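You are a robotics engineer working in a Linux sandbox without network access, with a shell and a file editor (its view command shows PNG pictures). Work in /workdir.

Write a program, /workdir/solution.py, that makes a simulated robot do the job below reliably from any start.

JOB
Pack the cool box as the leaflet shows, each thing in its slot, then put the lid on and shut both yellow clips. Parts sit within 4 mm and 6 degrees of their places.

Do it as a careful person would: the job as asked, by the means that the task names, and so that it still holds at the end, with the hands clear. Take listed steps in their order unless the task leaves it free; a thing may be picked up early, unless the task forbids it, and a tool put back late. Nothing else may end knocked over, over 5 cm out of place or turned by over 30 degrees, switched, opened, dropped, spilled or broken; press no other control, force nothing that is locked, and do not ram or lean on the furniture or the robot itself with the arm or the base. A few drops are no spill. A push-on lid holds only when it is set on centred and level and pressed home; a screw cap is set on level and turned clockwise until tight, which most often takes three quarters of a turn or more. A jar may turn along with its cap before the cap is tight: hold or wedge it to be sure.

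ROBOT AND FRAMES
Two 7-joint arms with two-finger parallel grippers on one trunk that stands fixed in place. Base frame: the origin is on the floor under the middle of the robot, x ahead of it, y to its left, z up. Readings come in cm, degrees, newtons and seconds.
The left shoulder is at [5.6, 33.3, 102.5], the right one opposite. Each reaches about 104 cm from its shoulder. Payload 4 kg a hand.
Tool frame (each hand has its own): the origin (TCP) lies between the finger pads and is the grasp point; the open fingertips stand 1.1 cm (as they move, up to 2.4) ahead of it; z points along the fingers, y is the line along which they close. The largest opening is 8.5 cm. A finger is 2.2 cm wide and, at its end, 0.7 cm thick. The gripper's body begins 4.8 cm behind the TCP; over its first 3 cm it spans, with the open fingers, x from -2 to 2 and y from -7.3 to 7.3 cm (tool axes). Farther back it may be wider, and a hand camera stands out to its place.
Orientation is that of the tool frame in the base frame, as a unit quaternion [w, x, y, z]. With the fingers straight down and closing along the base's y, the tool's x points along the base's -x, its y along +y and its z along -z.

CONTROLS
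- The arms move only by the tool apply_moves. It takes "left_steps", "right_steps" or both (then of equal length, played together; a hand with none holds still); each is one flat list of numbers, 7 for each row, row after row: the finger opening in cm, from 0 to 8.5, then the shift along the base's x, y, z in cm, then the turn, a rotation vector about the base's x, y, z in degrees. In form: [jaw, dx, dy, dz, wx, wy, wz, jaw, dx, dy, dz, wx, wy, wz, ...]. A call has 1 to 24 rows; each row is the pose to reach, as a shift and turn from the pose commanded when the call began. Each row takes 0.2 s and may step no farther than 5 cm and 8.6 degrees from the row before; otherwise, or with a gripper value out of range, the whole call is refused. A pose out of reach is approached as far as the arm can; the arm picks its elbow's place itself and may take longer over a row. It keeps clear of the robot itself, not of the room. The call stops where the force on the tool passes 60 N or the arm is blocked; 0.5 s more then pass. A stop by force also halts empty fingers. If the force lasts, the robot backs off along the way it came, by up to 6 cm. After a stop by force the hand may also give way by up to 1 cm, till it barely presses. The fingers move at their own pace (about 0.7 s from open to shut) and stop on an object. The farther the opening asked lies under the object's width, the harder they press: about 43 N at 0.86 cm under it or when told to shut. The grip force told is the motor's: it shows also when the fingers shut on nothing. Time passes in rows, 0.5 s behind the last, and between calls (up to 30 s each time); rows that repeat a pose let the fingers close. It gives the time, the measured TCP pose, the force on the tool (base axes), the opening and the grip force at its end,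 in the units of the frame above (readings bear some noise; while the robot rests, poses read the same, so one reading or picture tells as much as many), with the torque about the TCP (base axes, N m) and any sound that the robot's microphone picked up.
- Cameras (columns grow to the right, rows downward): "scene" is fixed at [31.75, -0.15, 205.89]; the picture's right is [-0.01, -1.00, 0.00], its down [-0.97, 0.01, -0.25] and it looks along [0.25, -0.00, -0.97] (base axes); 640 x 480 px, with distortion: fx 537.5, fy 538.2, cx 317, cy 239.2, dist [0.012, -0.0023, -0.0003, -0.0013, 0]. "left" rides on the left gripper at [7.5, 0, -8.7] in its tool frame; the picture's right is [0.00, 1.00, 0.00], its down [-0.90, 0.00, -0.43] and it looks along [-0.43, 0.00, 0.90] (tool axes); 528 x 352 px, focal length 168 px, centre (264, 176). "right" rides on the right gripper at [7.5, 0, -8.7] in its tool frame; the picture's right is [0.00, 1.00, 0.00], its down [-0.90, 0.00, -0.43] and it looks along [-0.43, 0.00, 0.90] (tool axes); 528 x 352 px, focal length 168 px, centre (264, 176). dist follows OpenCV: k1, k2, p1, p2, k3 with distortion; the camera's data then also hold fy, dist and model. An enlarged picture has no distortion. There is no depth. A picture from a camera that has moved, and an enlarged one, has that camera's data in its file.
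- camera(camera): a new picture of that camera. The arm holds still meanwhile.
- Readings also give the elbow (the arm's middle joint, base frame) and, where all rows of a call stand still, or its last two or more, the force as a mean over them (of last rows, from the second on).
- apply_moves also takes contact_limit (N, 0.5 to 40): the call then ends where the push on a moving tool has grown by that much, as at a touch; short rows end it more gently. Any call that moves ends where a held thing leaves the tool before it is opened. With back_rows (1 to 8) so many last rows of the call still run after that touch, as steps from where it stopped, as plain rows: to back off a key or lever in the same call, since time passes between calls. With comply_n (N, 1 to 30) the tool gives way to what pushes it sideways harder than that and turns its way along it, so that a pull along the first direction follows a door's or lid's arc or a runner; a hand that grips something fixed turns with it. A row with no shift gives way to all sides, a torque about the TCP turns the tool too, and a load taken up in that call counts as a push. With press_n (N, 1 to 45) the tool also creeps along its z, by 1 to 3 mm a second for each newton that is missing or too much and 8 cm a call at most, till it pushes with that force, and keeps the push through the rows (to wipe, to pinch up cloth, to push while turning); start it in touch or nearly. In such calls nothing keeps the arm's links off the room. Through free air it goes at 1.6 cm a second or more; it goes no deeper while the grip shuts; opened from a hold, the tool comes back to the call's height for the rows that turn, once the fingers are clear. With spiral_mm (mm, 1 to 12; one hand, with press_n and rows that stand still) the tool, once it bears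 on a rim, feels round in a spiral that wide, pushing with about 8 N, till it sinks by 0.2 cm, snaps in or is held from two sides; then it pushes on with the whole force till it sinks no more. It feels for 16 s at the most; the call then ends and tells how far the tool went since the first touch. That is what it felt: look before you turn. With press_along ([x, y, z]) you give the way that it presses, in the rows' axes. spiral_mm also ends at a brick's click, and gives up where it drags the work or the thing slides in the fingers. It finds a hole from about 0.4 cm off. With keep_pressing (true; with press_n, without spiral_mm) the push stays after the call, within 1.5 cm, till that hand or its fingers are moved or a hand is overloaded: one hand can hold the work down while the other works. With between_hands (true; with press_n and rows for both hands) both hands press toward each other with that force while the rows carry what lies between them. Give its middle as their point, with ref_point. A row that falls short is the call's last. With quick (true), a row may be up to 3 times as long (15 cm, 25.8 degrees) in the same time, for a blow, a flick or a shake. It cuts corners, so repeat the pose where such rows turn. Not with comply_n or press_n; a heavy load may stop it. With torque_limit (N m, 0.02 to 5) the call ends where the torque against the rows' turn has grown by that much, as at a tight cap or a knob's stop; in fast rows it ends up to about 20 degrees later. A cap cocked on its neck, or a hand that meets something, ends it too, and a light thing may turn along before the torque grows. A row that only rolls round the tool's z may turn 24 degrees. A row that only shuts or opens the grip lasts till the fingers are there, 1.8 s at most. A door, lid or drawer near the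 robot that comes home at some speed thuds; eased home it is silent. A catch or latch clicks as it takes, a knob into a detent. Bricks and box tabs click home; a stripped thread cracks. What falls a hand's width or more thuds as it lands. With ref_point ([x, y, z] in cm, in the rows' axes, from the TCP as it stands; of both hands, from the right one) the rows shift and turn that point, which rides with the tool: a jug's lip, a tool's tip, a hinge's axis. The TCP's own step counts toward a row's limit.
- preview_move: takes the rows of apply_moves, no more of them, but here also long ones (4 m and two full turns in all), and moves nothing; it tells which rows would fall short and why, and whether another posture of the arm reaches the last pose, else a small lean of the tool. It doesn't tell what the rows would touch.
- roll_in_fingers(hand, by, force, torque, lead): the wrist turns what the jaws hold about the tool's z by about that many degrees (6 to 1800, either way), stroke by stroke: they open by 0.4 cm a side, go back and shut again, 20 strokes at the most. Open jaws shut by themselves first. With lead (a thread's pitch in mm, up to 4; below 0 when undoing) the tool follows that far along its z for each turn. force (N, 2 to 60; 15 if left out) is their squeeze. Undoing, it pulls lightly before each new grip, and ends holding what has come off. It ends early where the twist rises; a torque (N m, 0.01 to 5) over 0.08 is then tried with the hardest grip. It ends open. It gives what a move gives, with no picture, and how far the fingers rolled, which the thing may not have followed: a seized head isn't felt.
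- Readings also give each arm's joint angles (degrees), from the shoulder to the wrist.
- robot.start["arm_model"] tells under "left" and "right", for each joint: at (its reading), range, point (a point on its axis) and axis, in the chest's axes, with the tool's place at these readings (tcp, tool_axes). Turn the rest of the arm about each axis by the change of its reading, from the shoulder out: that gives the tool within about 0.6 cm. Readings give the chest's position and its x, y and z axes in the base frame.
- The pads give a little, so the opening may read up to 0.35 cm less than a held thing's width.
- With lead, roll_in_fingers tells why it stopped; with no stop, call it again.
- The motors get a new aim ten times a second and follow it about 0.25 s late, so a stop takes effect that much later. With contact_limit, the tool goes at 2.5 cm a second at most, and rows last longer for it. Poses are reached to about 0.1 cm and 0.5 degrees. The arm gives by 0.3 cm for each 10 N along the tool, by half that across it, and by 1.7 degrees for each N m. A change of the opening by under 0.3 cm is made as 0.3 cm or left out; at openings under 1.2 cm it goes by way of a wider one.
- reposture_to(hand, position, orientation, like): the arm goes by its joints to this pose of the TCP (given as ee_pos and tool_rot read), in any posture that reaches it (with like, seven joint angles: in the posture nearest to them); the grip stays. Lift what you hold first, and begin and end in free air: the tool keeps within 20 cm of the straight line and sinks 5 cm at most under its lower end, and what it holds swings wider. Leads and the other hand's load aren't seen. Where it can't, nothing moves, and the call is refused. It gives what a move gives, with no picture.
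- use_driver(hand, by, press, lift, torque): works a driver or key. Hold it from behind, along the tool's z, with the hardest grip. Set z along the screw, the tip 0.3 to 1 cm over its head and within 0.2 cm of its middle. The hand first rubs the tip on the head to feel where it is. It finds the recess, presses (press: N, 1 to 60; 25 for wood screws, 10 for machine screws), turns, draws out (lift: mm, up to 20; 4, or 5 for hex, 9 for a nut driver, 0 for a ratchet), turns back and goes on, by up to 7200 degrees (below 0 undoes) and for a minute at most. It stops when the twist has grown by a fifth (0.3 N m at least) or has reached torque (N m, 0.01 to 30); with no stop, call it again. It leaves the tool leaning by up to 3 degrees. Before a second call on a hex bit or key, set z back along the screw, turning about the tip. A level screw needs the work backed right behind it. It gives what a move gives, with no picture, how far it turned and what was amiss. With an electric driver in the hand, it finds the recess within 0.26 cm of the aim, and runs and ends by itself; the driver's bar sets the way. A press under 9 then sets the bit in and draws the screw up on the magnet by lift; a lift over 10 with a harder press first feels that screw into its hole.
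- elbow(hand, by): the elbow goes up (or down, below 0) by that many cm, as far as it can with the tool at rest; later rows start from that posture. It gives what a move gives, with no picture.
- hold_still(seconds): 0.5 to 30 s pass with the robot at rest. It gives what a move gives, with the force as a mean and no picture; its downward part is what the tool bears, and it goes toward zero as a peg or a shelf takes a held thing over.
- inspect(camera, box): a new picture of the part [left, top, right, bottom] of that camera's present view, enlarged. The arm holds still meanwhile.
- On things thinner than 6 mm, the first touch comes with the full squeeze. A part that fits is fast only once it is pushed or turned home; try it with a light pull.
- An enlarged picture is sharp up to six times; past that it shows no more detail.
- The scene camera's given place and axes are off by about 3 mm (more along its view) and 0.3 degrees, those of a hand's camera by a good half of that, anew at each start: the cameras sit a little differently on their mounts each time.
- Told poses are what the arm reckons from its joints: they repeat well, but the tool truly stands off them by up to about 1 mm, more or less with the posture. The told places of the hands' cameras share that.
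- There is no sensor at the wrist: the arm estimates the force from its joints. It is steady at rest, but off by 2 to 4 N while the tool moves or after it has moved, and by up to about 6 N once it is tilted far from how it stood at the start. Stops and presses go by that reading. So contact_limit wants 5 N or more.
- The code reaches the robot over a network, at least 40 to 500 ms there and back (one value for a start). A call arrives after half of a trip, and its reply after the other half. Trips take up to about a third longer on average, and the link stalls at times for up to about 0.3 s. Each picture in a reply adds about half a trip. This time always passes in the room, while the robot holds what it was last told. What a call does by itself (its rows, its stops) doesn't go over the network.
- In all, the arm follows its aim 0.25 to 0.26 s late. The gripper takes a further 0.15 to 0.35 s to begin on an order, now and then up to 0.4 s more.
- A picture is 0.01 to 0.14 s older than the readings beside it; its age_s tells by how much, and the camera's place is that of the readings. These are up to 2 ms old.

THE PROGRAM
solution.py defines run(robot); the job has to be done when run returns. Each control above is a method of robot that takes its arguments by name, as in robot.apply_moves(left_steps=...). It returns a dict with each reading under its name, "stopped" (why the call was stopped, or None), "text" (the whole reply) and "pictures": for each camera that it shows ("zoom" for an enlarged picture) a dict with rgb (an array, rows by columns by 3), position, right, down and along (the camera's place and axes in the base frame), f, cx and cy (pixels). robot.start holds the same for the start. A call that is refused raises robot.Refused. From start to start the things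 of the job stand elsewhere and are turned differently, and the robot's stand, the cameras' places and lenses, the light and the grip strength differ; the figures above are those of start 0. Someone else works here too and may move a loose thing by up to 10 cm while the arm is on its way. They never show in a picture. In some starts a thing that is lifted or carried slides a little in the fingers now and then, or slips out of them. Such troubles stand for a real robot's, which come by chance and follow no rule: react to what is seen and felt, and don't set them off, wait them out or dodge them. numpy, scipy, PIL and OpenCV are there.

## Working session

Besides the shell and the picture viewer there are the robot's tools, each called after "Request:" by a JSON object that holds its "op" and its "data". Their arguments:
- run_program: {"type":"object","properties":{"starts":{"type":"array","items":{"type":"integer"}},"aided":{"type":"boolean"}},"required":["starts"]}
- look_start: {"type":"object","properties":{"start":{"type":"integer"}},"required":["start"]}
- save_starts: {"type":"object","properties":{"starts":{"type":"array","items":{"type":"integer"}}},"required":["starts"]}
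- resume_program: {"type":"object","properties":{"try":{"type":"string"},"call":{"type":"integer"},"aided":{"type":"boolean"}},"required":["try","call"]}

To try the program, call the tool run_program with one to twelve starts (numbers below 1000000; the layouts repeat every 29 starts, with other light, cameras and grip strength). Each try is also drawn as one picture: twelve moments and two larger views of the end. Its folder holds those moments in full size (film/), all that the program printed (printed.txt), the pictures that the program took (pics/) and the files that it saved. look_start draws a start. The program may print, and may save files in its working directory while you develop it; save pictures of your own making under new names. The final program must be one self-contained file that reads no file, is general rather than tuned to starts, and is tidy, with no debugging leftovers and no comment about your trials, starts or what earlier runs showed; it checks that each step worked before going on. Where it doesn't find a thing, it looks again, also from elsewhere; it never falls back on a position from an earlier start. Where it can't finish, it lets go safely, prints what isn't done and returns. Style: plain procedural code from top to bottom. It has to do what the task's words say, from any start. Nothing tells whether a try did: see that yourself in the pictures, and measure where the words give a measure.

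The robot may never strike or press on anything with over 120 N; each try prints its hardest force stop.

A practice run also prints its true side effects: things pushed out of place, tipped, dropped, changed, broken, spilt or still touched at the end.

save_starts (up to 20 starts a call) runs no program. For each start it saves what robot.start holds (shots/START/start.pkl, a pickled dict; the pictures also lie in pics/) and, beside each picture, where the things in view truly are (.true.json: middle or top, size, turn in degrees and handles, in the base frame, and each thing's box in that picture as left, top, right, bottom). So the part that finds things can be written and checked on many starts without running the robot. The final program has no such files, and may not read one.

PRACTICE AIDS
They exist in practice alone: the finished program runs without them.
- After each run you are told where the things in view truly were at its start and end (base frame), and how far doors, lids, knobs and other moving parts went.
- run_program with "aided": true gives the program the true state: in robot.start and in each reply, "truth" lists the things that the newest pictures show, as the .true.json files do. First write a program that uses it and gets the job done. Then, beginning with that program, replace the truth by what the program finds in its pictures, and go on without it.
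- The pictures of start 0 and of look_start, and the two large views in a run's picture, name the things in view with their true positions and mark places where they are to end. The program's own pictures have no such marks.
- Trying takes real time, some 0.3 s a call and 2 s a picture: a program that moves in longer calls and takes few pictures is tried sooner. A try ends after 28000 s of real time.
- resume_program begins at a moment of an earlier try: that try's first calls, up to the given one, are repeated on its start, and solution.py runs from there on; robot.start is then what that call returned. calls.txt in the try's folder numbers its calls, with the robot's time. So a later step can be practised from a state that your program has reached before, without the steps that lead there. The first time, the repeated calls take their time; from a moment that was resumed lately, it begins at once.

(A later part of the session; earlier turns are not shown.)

```bash
cd /workdir/dev; cat f3_task.py
```

```text
# ---------------------------------------------------------------- looking round

WIDE, NEAR = (66, 0, 462, 264), (132, 70, 396, 246)     # parts of a hand camera's view
ELSEWHERE = [(0, 0, 0), (-6, 7, 4), (5, -7, 2)]         # shifts of the places to look from
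LEAST_SCORE = {"ice": 0.5, "pasta": 0.75, "basil": 0.5, "tomato": 0.5, "logger": 0.3, "lid": 0.8}
LYING = ("flat logger", "edgewise logger")              # a fallen logger; its own x points to its foot


def camera_at(place, heading, pitch):
    return tool(place, heading, pitch) @ frame((-7.5, 0, 8.7))


def view(hand, pose, part=None, tag="view"):
    """A picture from this pose of the tool, or from as near to it as the arm reaches."""
    park(OTHER[hand])
    poses = [drawn_back(hand, pose, way) for way in range(20)]
    travel(hand, next((nearer for nearer in poses if in_reach(hand, nearer)), pose))
    if hand not in now["held"] and now["opening"][hand] < 8.5:
        set_opening(hand, 8.5)
    return look(hand, part, tag)


def find_box(hand):
    for shift in ELSEWHERE:
        picture = view(hand, camera_at(np.add((65, -2, 121), shift), -10 * SIDE[hand], 20), WIDE, "boxview")
        pose, support, _ = fit("box", search("box", [picture])[0][1], [picture], (2, 2, 0.5, 0, 0, 5), 1.5)
        note("find", "box", pose, support)  # DEV
        if support > 0.65:
            now["box"] = at_height(pose, 0)
            return picture
    raise Trouble("the cool box is not to be seen")


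def calibrate(hand):
    """Measure the height and the lean of the hand's camera on its mount, by the box's rim."""
    find_box(hand)
    picture = view(hand, now["box"] @ camera_at((-2, 0, 108), 0, 32), None, "cal")
    pose, support, mount = fit("box", now["box"], [picture], (2, 2, 0, 0, 0, 5), 0.8, (0, 0, 0.15, 0.12, 0.12, 0))
    note("cal", "box", pose, support, mount[:3, 3] * 10, turn_of(mount))  # DEV
    need(support > 0.8, "the rim of the cool box is not seen well")
    now["box"], now["mount"][hand] = pose, now["mount"][hand] @ mount


def follow_box(picture):
    """Measure the box's place anew. False if it is no longer about where it was."""
    pose, support, _ = fit("box", now["box"], [picture], (1, 1, 0, 0, 0, 3), 0.8)
    note("follow", "box", pose, support)  # DEV
    if support > 0.65:
        now["box"] = pose
    return support > 0.65


def recognise(kind, pictures, count):
    """Up to count things of this kind on the table, as (kind, pose). The logger may have fallen over."""
    finds = []
    for posture in (kind, *LYING) if kind == "logger" else (kind,):
        for score, pose in search(posture, pictures, count):
            pose, support, _ = fit(posture, pose, pictures, (1, 1, 0, 0, 0, 5))
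            note("survey", posture, pose, support, score)  # DEV
            if score > LEAST_SCORE[kind]:
                finds.append((score + support, posture, pose))
    finds = [find[1:] for find in sorted(finds, key=lambda find: -find[0])[:count]]
    if kind == "logger" and finds:
        posture, pose = finds[0]
        if posture == kind:
            now["logger stood"] = pose
        elif (inverse(pose) @ now.get("logger stood", pose))[0, 3] < 0:
            return [(posture, pose @ frame(turn=(0, 0, 180)))]
    return finds


def survey(hand, kinds, places):
    """The things of the first of these kinds, of which there has to be one, and those of the others."""
    for shift in ELSEWHERE:
        pictures = [view(hand, camera_at(np.add(place, shift), 0, 22), WIDE, "survey") for place in places]
        wanted, *others = [recognise(kind, pictures, kinds.count(kind)) for kind in dict.fromkeys(kinds)]
        if wanted:
            return wanted, sum(others, [])
    raise Trouble(f"no {NAMES[kinds[0]]} is seen on the table")


def look_closely(hand, kind, pose, reach, tag):
    slack = (reach, reach, 0, 0, 0, 5 * reach)
    pose, support, _ = fit(kind, pose, [look(hand, WIDE if kind != "lid" else None, tag)], slack, reach)
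    note(tag, kind, pose, support)  # DEV
    need(support > 0.4, f"the {NAMES[kind]} is not where it was seen")
    return pose


# ---------------------------------------------------------------- gripping and carrying

NAMES = {"basil": "basil pesto jar", "tomato": "tomato pesto jar", "logger": "temperature logger",
         "ice": "ice pack", "pasta": "tortelloni pack", "lid": "lid",
         "flat logger": "fallen logger", "edgewise logger": "fallen logger"}
JARS = ("basil", "tomato")
# kind: length, width where it is gripped, height
SIZES = {"basil": (5.2, 5.2, 8), "tomato": (5.2, 5.2, 8), "logger": (4, 1.6, 8.8),
         "ice": (16, 2.2, 11), "pasta": (16, 5.5, 11), "lid": (30.2, 1.8, 6.4),
         "flat logger": (8.8, 4, 1.6), "edgewise logger": (8.8, 1.6, 4)}
# kind: the fingertips' place ahead of its middle and under its top, and the opening that holds it
GRIPS = {"basil": (0.35, 1.7, 4.0), "tomato": (0.35, 1.7, 4.0), "logger": (0.35, 1.3, 0.4),
         "ice": (0.7, 1.7, 1.0), "pasta": (0.8, 2.2, 4.85), "lid": (0.65, 1.8, 0.6),
         "flat logger": (-1.8, 0.6, 2.8), "edgewise logger": (-1.8, 2.2, 0.4)}
CARRY = RIM + 2.8       # the height of a carried thing's bottom
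LOADED = HIGH + 6       # the height at which a hand swings with a thing in it


def grip_on(kind, pitch):
    """The tool's pose in the frame of the thing that it grips."""
    (_, width, height), (ahead, depth, _) = SIZES[kind], GRIPS[kind]
    return tool((ahead, 0, height / 2 - depth), 0, pitch) @ frame((0, 0, -tip(width)))


def blocks_of(things):
    """The things, the box and its open clips as upright blocks: pose, length, width, height of the top."""
    return ([(pose, *SIZES[kind][:2], TABLE + SIZES[kind][2]) for kind, pose in things]
            + [(now["box"], *block) for block in [(26.4, 30.2, RIM), (7, 35, 86.2), (6, 41.4, 84.9)]])


def clearance(points, blocks):
    return min(np.column_stack([np.abs(carry(inverse(pose), points)[:, :2]) - (length / 2, width / 2),
                                points[:, 2] - top]).max(1).min() for pose, length, width, top in blocks)


def room(kind, goal, others):
    """How far the left hand, opened for this kind of thing, stays from the others at goal."""
    if not in_reach("left", goal):
        return -9
    corners = np.array(hand_parts(SIZES[kind][1] + 1.3))
    points = np.linspace(corners[:, None], corners[:, :, None], 7)[:4].reshape(-1, 3)
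    return clearance(carry(goal, points), blocks_of(others))


def reachable(pose, height):
    """Whether the left arm has a posture for this pose, and for the one at this height above it."""
    return all(posture_for("left", at_height(pose, z)) is not None for z in (pose[2, 3], height))


def choose_grip(wanted, others, slot):
    """The wanted thing that the left hand gets at best: kind, pose, the grip's cost, the grip and the other things."""
    options = []
    for index, (kind, pose) in enumerate(wanted):
        rest, grips = wanted[:index] + wanted[index + 1:] + others, grips_for(kind, slot)
        turns = [0] if kind in LYING else [0, 180]
        for heading in range(-85, 66, 15) if kind in JARS else heading_of(pose) + turns:
            thing = upright(*pose[:3, 3], heading)
            for cost, grip in grips:
                gap = room(kind, thing @ grip, rest)
                if gap > -0.4:
                    cost_here = cost + 0.002 * abs(heading_of(thing) + 25) - min(4 * gap, gap, 1)
                    options.append((cost_here, kind, thing, cost, grip, rest))
    for _, kind, thing, cost, grip, rest in sorted(options, key=lambda option: option[0]):
        if reachable(thing @ grip, HIGH):
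            log("grip", kind, round(_, 2), round(cost, 2), thing[:3, 3].round(1), round(heading_of(thing)), round(180 - tilt_of(grip)), grip[:2, 3].round(1))  # DEV
            return kind, thing, cost, grip, rest
    return None


def body_of(kind, pose):
    """Points all through a thing."""
    return carry(pose, np.mgrid[-0.5:0.5:13j, -0.5:0.5:5j, -0.5:0.5:3j].reshape(3, -1).T * SIZES[kind])


def free_place(kind, origin, grips, others, shunned):
    """A place near origin and far from the shunned points, with room for the thing and these grips on it.

    A fallen logger is stood on its foot there if the first grip comes from its other end.
    """
    on_foot = kind in LYING and grips[0][0, 2] > 0
    resting = frame((0, 0, TABLE + SIZES[kind][0 if on_foot else 2] / 2), (0, 90 * on_foot, 0))
    options = []
    for place in [upright(x, y, 0, heading) @ resting
                  for x in range(53, 92, 2) for y in range(16, 52, 2) for heading in (0, -90, 90, 180)]:
        body = body_of(kind, place)
        if body[:, 0].min() > 51.5 and body[:, 1].max() < 52 and clearance(body, blocks_of(others)) > 2:
            gaps = [room(kind, place @ grip, others) for grip in grips]
            distance = min([12] + [np.linalg.norm(body - point, axis=1).min() for point in shunned])
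            if gaps[0] > 0:
                options.append((0.01 * apart(place, origin) - min(1, *gaps) - 0.2 * distance, place))
    places = (place for _, place in sorted(options, key=lambda option: option[0]) if reachable(place @ grips[0], LOADED))
    return next(places, None)


def holding(hand):
    return hand in now["held"] and reading(hand, "gripper_width") > now["opening"][hand] + 0.12


def held_pose(hand):
    return tool_pose(hand) @ now["held"][hand]["pose"]


def fit_held(hand, picture, guess, slack):
    """Where the held thing shows in the tool frame. A soft pack is as wide as the fingers leave it."""
    kind = now["held"][hand]["kind"]
    squeeze = np.diag([1, now["held"][hand]["width"] / 5.4 if kind == "pasta" else 1, 1, 1])
    pose, support, _ = fit(kind, tool_pose(hand) @ guess @ squeeze, [picture], slack, 0.8)
    return inverse(tool_pose(hand)) @ pose @ inverse(squeeze), support


def pick(hand, kind, pose, grip, home):
    """Grip the thing seen at pose. home is where to set it down if need be."""
    _, width, height = SIZES[kind]
    over = pose[2, 3] - height / 2 + 15
    travel(hand, at_height(pose @ grip, over + 3))
    set_opening(hand, width + 1.3)
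    pose = look_closely(hand, kind, pose, 1.2, "hover")
    need(move_exactly(hand, at_height(pose @ grip, over)) and move_exactly(hand, pose @ grip, 0.5, contact_limit=7),
         f"the fingers were stopped on their way to the {NAMES[kind]}")
    pose = look_closely(hand, kind, pose, 0.4, "around")
    shift = grip @ inverse(tool_pose(hand)) @ pose
    need(np.linalg.norm(shift[:2, 3]) < 0.6, f"the {NAMES[kind]} is not between the fingers")
    set_opening(hand, GRIPS[kind][2])
    gripped = reading(hand, "gripper_width")
    need(GRIPS[kind][2] + 0.12 < gripped < width + 0.2, f"the fingers did not shut on the {NAMES[kind]}")
    centred = frame((shift[0, 3], grip[1, 3], shift[2, 3]), turn_of(shift) * (0, 1, 0))
    held = now["held"][hand] = {"kind": kind, "home": home, "width": gripped, "pose": inverse(grip) @ centred}
    slack = (0.4, 0.1, 0.5, 0, 2.5 if SIZES[kind][0] > 10 else 1, 0.7)
    held["first seen"], support = fit_held(hand, look(hand, None, "grip"), held["pose"], slack)
    held["pose"] = held["first pose"] = held["pose"] @ frame((0, (inverse(held["pose"]) @ held["first seen"])[1, 3], 0))
    note("grip", kind, held_pose(hand), support, gripped, reading(hand, "grip_force"), v6(inverse(held["pose"]) @ held["first seen"]), v6(grip @ held["pose"]))  # DEV


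def follow_held(hand, picture):
    """Allow for the held thing's sliding down between the fingers."""
    held = now["held"][hand]
    need(holding(hand), f"the {NAMES[held['kind']]} slipped out of the fingers")
    fits = [fit_held(hand, picture, held["first seen"] @ frame((0, 0, -way)), (0.05, 0.1, 1, 0.3, 0.7, 0.7))
            for way in (0, 1, 2)]
    seen, support = max(fits, key=lambda result: result[1])
    slide = (inverse(held["first seen"]) @ seen)[2, 3]
    if support > 0.35:
        held["pose"] = held["first pose"] @ frame((0, 0, slide if slide < -0.3 else 0))
    note("held", held["kind"], held_pose(hand), support, v6(inverse(held["first seen"]) @ seen), reading(hand, "gripper_width"))  # DEV


def bring(hand, pose, step=2.5, **limits):
    """Move the held thing to pose. False if it was stopped on the way."""
    arrived = move_exactly(hand, pose @ inverse(now["held"][hand]["pose"]), step, **limits)
    need(holding(hand), f"the {NAMES[now['held'][hand]['kind']]} slipped out of the fingers")
    return arrived


def carry_over(hand, pose):
    """Lift the held thing to the height of pose and take it across."""
    lifted = bring(hand, at_height(held_pose(hand), pose[2, 3]), 2.0)
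    need(lifted, "the held thing could not be lifted")
    if tilt_of(inverse(held_pose(hand)) @ pose) > 45 or not bring(hand, pose):
        rise(hand, LOADED)
        swing(hand, at_height(pose @ inverse(now["held"][hand]["pose"]), LOADED))
        need(bring(hand, pose), "the held thing could not be carried across")


def release(hand):
    width = SIZES[now["held"].pop(hand)["kind"]][1]
    set_opening(hand, width + 0.4)
    rise(hand)


def let_go(hand):
    """Set down what the hand still holds, and go up."""
    if holding(hand):
        held = now["held"][hand]
        try:
            carry_over(hand, at_height(held["home"], CARRY + 2 + SIZES[held["kind"]][2] / 2))
            bring(hand, frame((0, 0, 1.5)) @ held["home"], contact_limit=8)
            bring(hand, frame((0, 0, -0.7)) @ held["home"], 0.3, contact_limit=6)
        except Trouble as trouble:
            print("While setting down:", trouble)
            if holding(hand):
                bring(hand, at_height(held_pose(hand), held["home"][2, 3] - 0.7), 0.5, contact_limit=6)
    if hand in now["held"]:
        release(hand)
    elif reading(hand, "gripper_width") > now["opening"][hand] + 0.12:
        set_opening(hand, reading(hand, "gripper_width") + 0.8)
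    rise(hand)


# ---------------------------------------------------------------- packing

# In the leaflet's order: kind, place in the box, the hand's heading there, the pitches at which
# the hand clears the walls, and the height over the floor at which the walls make it let go.
SLOTS = [("basil", 8.64, -9.2, -30, (50, 55, 45), 0),
         ("tomato", 8.64, -2.2, -15, (45, 50, 40), 0),
         ("basil", 8.64, 4.8, -15, (45, 40, 50), 0),
         ("logger", 8.68, 10.5, 0, (30, 25, 35), 1.8),
         ("ice", -3.58, -10.9, 0, (40, 35, 45), 0.9),
         ("ice", -3.58, 0, 0, (35, 40, 30, 45, 25), 0),
         ("ice", -3.58, 10.9, 0, (35, 30, 40, 25), 0.7),
         ("pasta", -3.68, -5.45, 0, (35, 40, 30), 0),
         ("pasta", -3.68, 5.45, 0, (35, 30, 40, 25), 0)]
# Where a thing stops on its slot's edge, these shifts are tried in turn, each round after a new look.
# The near wall guides the packs, so they only go toward it. The lightly held pasta soon turns in the fingers.
AROUND = [(0, 0)] + [(-size * np.cos(angle), size * np.sin(angle))
                     for size, angles in [(0.15, (0, 70, 290, 180, 125, 235)), (0.3, range(0, 360, 30))]
                     for angle in np.radians(angles)]
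ALONG_WALL = [(0, 0), (-0.2, 0), (-0.15, 0.16), (-0.15, -0.16), (-0.4, 0), (-0.25, 0.3), (-0.25, -0.3)]
ROUNDS = {"ice": [ALONG_WALL[:4], ALONG_WALL], "pasta": [ALONG_WALL[:4]],
          **dict.fromkeys((*JARS, "logger"), [AROUND[:7], AROUND])}


def in_slot(slot, bottom, shift=(0, 0)):
    kind, x, y, heading = slot[:4]
    return now["box"] @ upright(x + shift[0], y + shift[1], bottom + SIZES[kind][2] / 2, heading)


def grips_for(kind, slot):
    """Grips on a thing, as (cost, grip). From a cost of 1 on, a grip does not serve to put it in the slot."""
    if kind in LYING:
        return [(cost + 0.01 * (45 - pitch), frame(turn=(0, 0, end)) @ grip_on(kind, pitch) @ frame(turn=(0, 0, roll)))
                for cost, end in ((1.2, 0), (3, 180)) for pitch, roll in ((45, 0), (35, 0), (25, 0), (20, 180))]
    pitches, grips = slot[4], []
    for pitch in {*pitches, 10, 25, 45, 60}:
        for ahead in (0, 1.5, 3, -2) if SIZES[kind][0] > 10 else (0,):
            for aside in (0,) if kind in JARS else (0, 0.45, -0.45):
                grip = frame((ahead, aside, 0)) @ grip_on(kind, pitch)
                fits = (kind == slot[0] and pitch in pitches and 0 <= ahead < 2
                        and in_reach("left", in_slot(slot, FLOOR) @ grip))
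                cost = 0.01 * abs(pitch - pitches[0]) + 0.25 * abs(ahead) + 1.1 * abs(aside)
                grips.append((min(cost, 0.99) if fits else cost + 1.2, grip))
    return sorted(grips, key=lambda entry: entry[0])


def aim_at(slot):
    """Hold the thing where the camera sees both it and the box's rim, and measure both."""
    kind, x, y = slot[:3]
    for _ in range(3):
        carry_over("left", in_slot(slot, CARRY, (-4 - x, -y / 2)))
        picture = look("left", None, "entry")
        follow_held("left", picture)
        if follow_box(hidden_by(picture, carry(held_pose("left"), slab(*SIZES[kind][:2], 0, -6, 6, 0)))):
            return
        find_box("left")
    raise Trouble("the cool box is not where it was seen")


def sink(slot, nudge):
    """Lower the held thing, and once more if it is stopped below the slot's edge. True if it is down."""
    drop = slot[5]
    for _ in range(2):
        bring("left", in_slot(slot, FLOOR + drop - 0.2, nudge), 0.5, contact_limit=8)
        log("down", np.round(nudge, 2), (inverse(in_slot(slot, FLOOR)) @ held_pose("left"))[:3, 3].round(2), reading("left", "wrist_force"), reading("left", "wrist_torque"))  # DEV
        height = held_pose("left")[2, 3] - in_slot(slot, FLOOR)[2, 3]
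        if height < max(1.4, drop + 0.3):
            return True
        if height > 3:
            break
    return False


def lower_into(slot):
    kind, x = slot[:2]
    ready, off_wall = 81.2, (-0.6 * np.sign(x), 0)
    for nudges in ROUNDS[kind]:
        aim_at(slot)
        need(bring("left", in_slot(slot, CARRY, off_wall))
             and bring("left", in_slot(slot, ready, off_wall), 0.5, contact_limit=8),
             f"the {NAMES[kind]} was stopped on its way into the box")
        follow_held("left", look("left", None, "low"))
        for nudge in nudges:
            bring("left", in_slot(slot, ready, nudge))
            if sink(slot, nudge):
                if nudge != (0, 0): print("nudges", kind, len(nudges), nudges.index(nudge))  # DEV
                return
            bring("left", at_height(held_pose("left"), in_slot(slot, ready)[2, 3]))
        bring("left", in_slot(slot, ready, off_wall))
    raise Trouble(f"the {NAMES[kind]} does not go into its slot")


def seated(slot):
    """Whether a picture from above shows the thing down in its slot."""
    kind, x, y = slot[:3]
    for shift in ELSEWHERE[:2]:
        picture = view("left", now["box"] @ camera_at(np.add((x - 5, 0.7 * y, 112), shift), -10, 36), None, "seated")
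        if not follow_box(picture):
            picture = find_box("left")
        goal = in_slot(slot, FLOOR)
        pose, support, _ = fit(kind, goal, [picture], (0.4, 0.4, 0.5, 0, 0, 0), 0.6)
        note("seated", kind, pose, support, v6(inverse(goal) @ pose)[:3])  # DEV
        if support > 0.47 and apart(pose, goal) < 1.4:
            return True
    return False


def move_aside(choice, slot, shunned=()):
    """Put the chosen thing down at a freer place. False if there is none."""
    kind, pose, _, grip, rest = choice
    place = free_place(kind, pose, (grip, grips_for(kind, slot)[0][1]), rest, shunned)
    if place is None or shunned and apart(place, pose) < 2:
        return False
    pick("left", kind, pose, grip, place)
    let_go("left")
    return True


def make_room(wanted, others, slot):
    """Move a neighbour away from the wanted thing: the nearest of those that alone keep the hand off."""
    options = []
    for index, other in enumerate(others):
        rest = others[:index] + others[index + 1:]
        freed = choose_grip(wanted, rest, slot)
        shunned = list(carry(freed[1] @ freed[3], [(0, 0, 0), (0, 0, -12)])) if freed else [wanted[0][1][:3, 3]]
        distance = np.linalg.norm(body_of(*other) - shunned[0], axis=1).min()
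        options.append((distance + 100 * (freed is None), other, rest, shunned))
    for _, other, rest, shunned in sorted(options, key=lambda option: option[0]):
        choice = choose_grip([other], wanted + rest, slot)
        if choice and move_aside(choice, slot, shunned):
            return True
    return False


def take_for(index):
    """Grip a thing for this slot. Where need be, first stand it up, or move it or a neighbour aside."""
    slot, kinds = SLOTS[index], [later[0] for later in SLOTS[index:]]
    for _ in range(7):
        wanted, others = survey("left", kinds, [(66, 16, 122), (68, 46, 122), (66, 31, 122)])
        choice = choose_grip(wanted, others, slot)
        if choice and choice[2] < 1:
            kind, pose, _, grip, _ = choice
            return pick("left", kind, pose, grip, pose)
        if not (choice and move_aside(choice, slot) or make_room(wanted, others, slot)):
            break
    raise Trouble(f"the hand cannot get at the {NAMES[slot[0]]}")


def pack(index):
    slot = SLOTS[index]
    if now["again"] and seated(slot):
        return
    take_for(index)
    lower_into(slot)
    release("left")
    need(seated(slot), f"the {NAMES[slot[0]]} is not seen in its slot")


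# ---------------------------------------------------------------- the lid and the clips

LID_HEIGHT = 90.4       # of the middle of the seated lid


def on_box(hand, height=LID_HEIGHT):
    """The lid's pose over the box, turned so that this hand grips it from its own side."""
    return now["box"] @ upright(0, 0, height, -90 * SIDE[hand])


def lid_on_box(hand):
    """The lid's pose, or None if it is not seen lying on the box, and the picture."""
    for shift in ELSEWHERE:
        picture = view(hand, now["box"] @ camera_at(np.add((-4, 0, 117), shift), -20 * SIDE[hand], 32), None, "lidon")
        pose = search("lid", [picture], lift=RIM - 0.8 - TABLE)[0][1]
        pose = upright(*pose[:3, 3], heading_of(pose) % 180 - 180 * (hand == "left"))
        pose, support, _ = fit("lid", pose, [picture], (1, 1, 0.5, 2, 2, 4), 1.2)
        note("lidon", "lid", pose, support, v6(inverse(on_box(hand)) @ pose))  # DEV
        if support > 0.6 and abs(pose[2, 3] - LID_HEIGHT) < 1.5:
            return pose, picture
    return None, picture


def is_home(lid):
    return lid is not None and tilt_of(lid) < 0.8 and lid[2, 3] < LID_HEIGHT + 0.3


def check_lid(hand):
    """See that the lid is level and down, and take the box's place from it. Gives the picture."""
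    lid, picture = lid_on_box(hand)
    need(is_home(lid), "the lid is not seen seated")
    now["box"] = upright(*lid[:2, 3], 0, heading_of(lid) + 90 * SIDE[hand])
    return picture


def fetch_lid():
    """Take the lid from the table with the right hand and lift it clear of the box's side."""
    find_box("right")
    pose = survey("right", ["lid"], [(66, -38, 122)])[0][0][1]
    pose = upright(*pose[:3, 3], (heading_of(pose) + 90) % 180 - 90)
    need(follow_box(view("right", now["box"] @ camera_at((0, -4, 110), 90, 40), None, "boxview")),
         "the cool box is not where it was seen")
    away = frame(now["box"][:3, :3] @ (0, -3, 0))
    pick("right", "lid", pose, grip_on("lid", 40), away @ pose)
    need(bring("right", frame((0, 0, 2)) @ held_pose("right"), 1.0) and bring("right", away @ held_pose("right"), 1.0),
         "the lid could not be lifted")


def stretch(hand):
    """How far the arm has to reach to hold the lid over the box."""
    return np.linalg.norm(from_shoulder(hand, on_box(hand, LID_HEIGHT + 4) @ grip_on("lid", 40)))


def carry_lid():
    """Hold the lid over the box, as near to its middle as the right arm reaches."""
    goal = drawn_back("right", on_box("right") @ grip_on("lid", 40), max(0, stretch("right") - 72.6))
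    goal = goal @ inverse(grip_on("lid", 40))
    carry_over("right", at_height(goal, LID_HEIGHT + 4))
    follow_held("right", look("right", None, "lidover"))
    bring("right", at_height(goal, LID_HEIGHT + 2), 1.0, contact_limit=8)
    return goal


def slide_lid(hand, lid):
    """Grip the lid where it rests askew on the rim, and slide it till its low side meets the walls."""
    pick(hand, "lid", lid, grip_on("lid", 40), lid)
    squared = frame(turn=(0, 0, heading_of(inverse(held_pose(hand)) @ on_box(hand))))
    bring(hand, frame((0, 0, 0.1)) @ held_pose(hand) @ squared, contact_limit=8)
    for axis in now["box"][:3, :2].T:
        lean = axis @ lid[:3, 2]
        if abs(lean) > 0.008:
            way = np.sign(lean) * axis
            bring(hand, frame((apart(lid, on_box(hand)) + 1) * way) @ held_pose(hand), 0.15, contact_limit=6)
            log("slid", (inverse(on_box(hand)) @ held_pose(hand))[:3, 3], way, reading(hand, "wrist_force"))  # DEV
            bring(hand, frame(-0.15 * way) @ held_pose(hand))
    return upright(*held_pose(hand)[:3, 3], heading_of(held_pose(hand)))


def press_lid(hand, goal):
    """Set the held lid down level under goal, press it home and let go."""
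    bring(hand, at_height(goal, LID_HEIGHT - 1), 0.3, contact_limit=8)
    log("lid down", held_pose(hand)[2, 3], reading(hand, "wrist_force"), reading(hand, "wrist_torque"), stretch(hand))  # DEV
    need(held_pose(hand)[2, 3] < LID_HEIGHT + 1.6, "the lid was stopped above the box")
    bring(hand, frame((0, 0, -1.5)) @ held_pose(hand), 0.3, contact_limit=20)
    bring(hand, frame((0, 0, 0.3)) @ held_pose(hand))
    release(hand)


def put_lid_on():
    hand = min(SIDE, key=stretch)
    lid = lid_on_box(hand)[0] if now["again"] else None
    if lid is None:
        hand = "right"
        fetch_lid()
        press_lid(hand, carry_lid())
    elif not is_home(lid):
        press_lid(hand, slide_lid(hand, lid))
    check_lid(hand)


def shut_clip(hand):
    """Swing the clip up with the shut fingers' upper corner and push it over the lid's edge."""
    check_lid(hand)
    side = SIDE[hand]
    heading = -side * np.clip(74 + side * heading_of(now["box"]), 50, 70)

    def corner_at(out, height):
        return now["box"] @ tool((0, side * out, height), heading, 60) @ frame((-1.1, 0, -tip(0)))

    travel(hand, corner_at(24, 103))
    set_opening(hand, 0)
    need(move(hand, corner_at(24, 90)) and move(hand, corner_at(24, 80.5), 0.5, contact_limit=8)
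         and move_exactly(hand, corner_at(18.6, 80.5), 0.5, contact_limit=8), "the fingers did not get under the clip")
    now["clicked"] = False
    angles = np.radians(np.linspace(130, 12, 16))
    arc = [corner_at(15.6 + 4.1 * np.sin(a) + 0.3 * np.cos(a), 85.6 + 4.1 * np.cos(a) - 0.3 * np.sin(a)) for a in angles]
    if play(hand, [np.r_[pose[:3, 3] - tool_pose(hand)[:3, 3], 0, 0, 0] for pose in arc], contact_limit=12):
        move(hand, corner_at(15.6, 89.7), 0.15, contact_limit=6)
    log("clip", hand, now["clicked"], (inverse(now["box"]) @ tool_pose(hand) @ frame((1.1, 0, tip(0))))[:3, 3], reading(hand, "wrist_force"))  # DEV
    move(hand, frame(now["box"][:3, :3] @ (0, 5 * side, 0)) @ tool_pose(hand), 1.5)
    need(now["clicked"] or now["again"], f"the {hand} clip did not click")
    picture = check_lid(hand)
    hook = project(picture, carry(now["box"], [(x, side * 14.55, 90.2) for x in (-1.5, 0, 1.5)]))
    log("hook", sample(likeness(picture, "yellow"), hook))  # DEV
    need(sample(likeness(picture, "yellow"), hook).mean() > 0.5, f"the {hand} clip is not seen over the lid's edge")


# ---------------------------------------------------------------- the job

def attempt(step, *arguments, tries=5):
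    """Do a step; after a trouble let go and begin it again."""
    for count in range(tries):
        now["again"] = count > 0
        try:
            step(*arguments)
            return True
        except Trouble as trouble:
            print("Trouble:", trouble)
            log("TROUBLE", trouble); snap_scene()  # DEV
            for hand in SIDE:
                let_go(hand)
    return False


def run(robot):
    now.update(robot=robot, readings=robot.start, opening={"left": 8.5, "right": 8.5}, held={}, balance={},
               mount={"left": np.eye(4), "right": np.eye(4)})
    steps = [("measure the cool box with the left camera", calibrate, "left")]
    steps += [(f"pack slot {index + 1} ({NAMES[slot[0]]})", pack, index) for index, slot in enumerate(SLOTS)]
    steps += [("measure the cool box with the right camera", calibrate, "right"), ("put the lid on", put_lid_on),
              ("shut the right clip", shut_clip, "right"), ("shut the left clip", shut_clip, "left")]
    while steps and attempt(*steps[0][1:]):
        log("DONE", steps[0][0])  # DEV
        steps.pop(0)
    for hand in SIDE:
        attempt(park, hand, tries=2)
    print("Not done: " + ", ".join(step[0] for step in steps) if steps else "The cool box is packed and shut.")
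```

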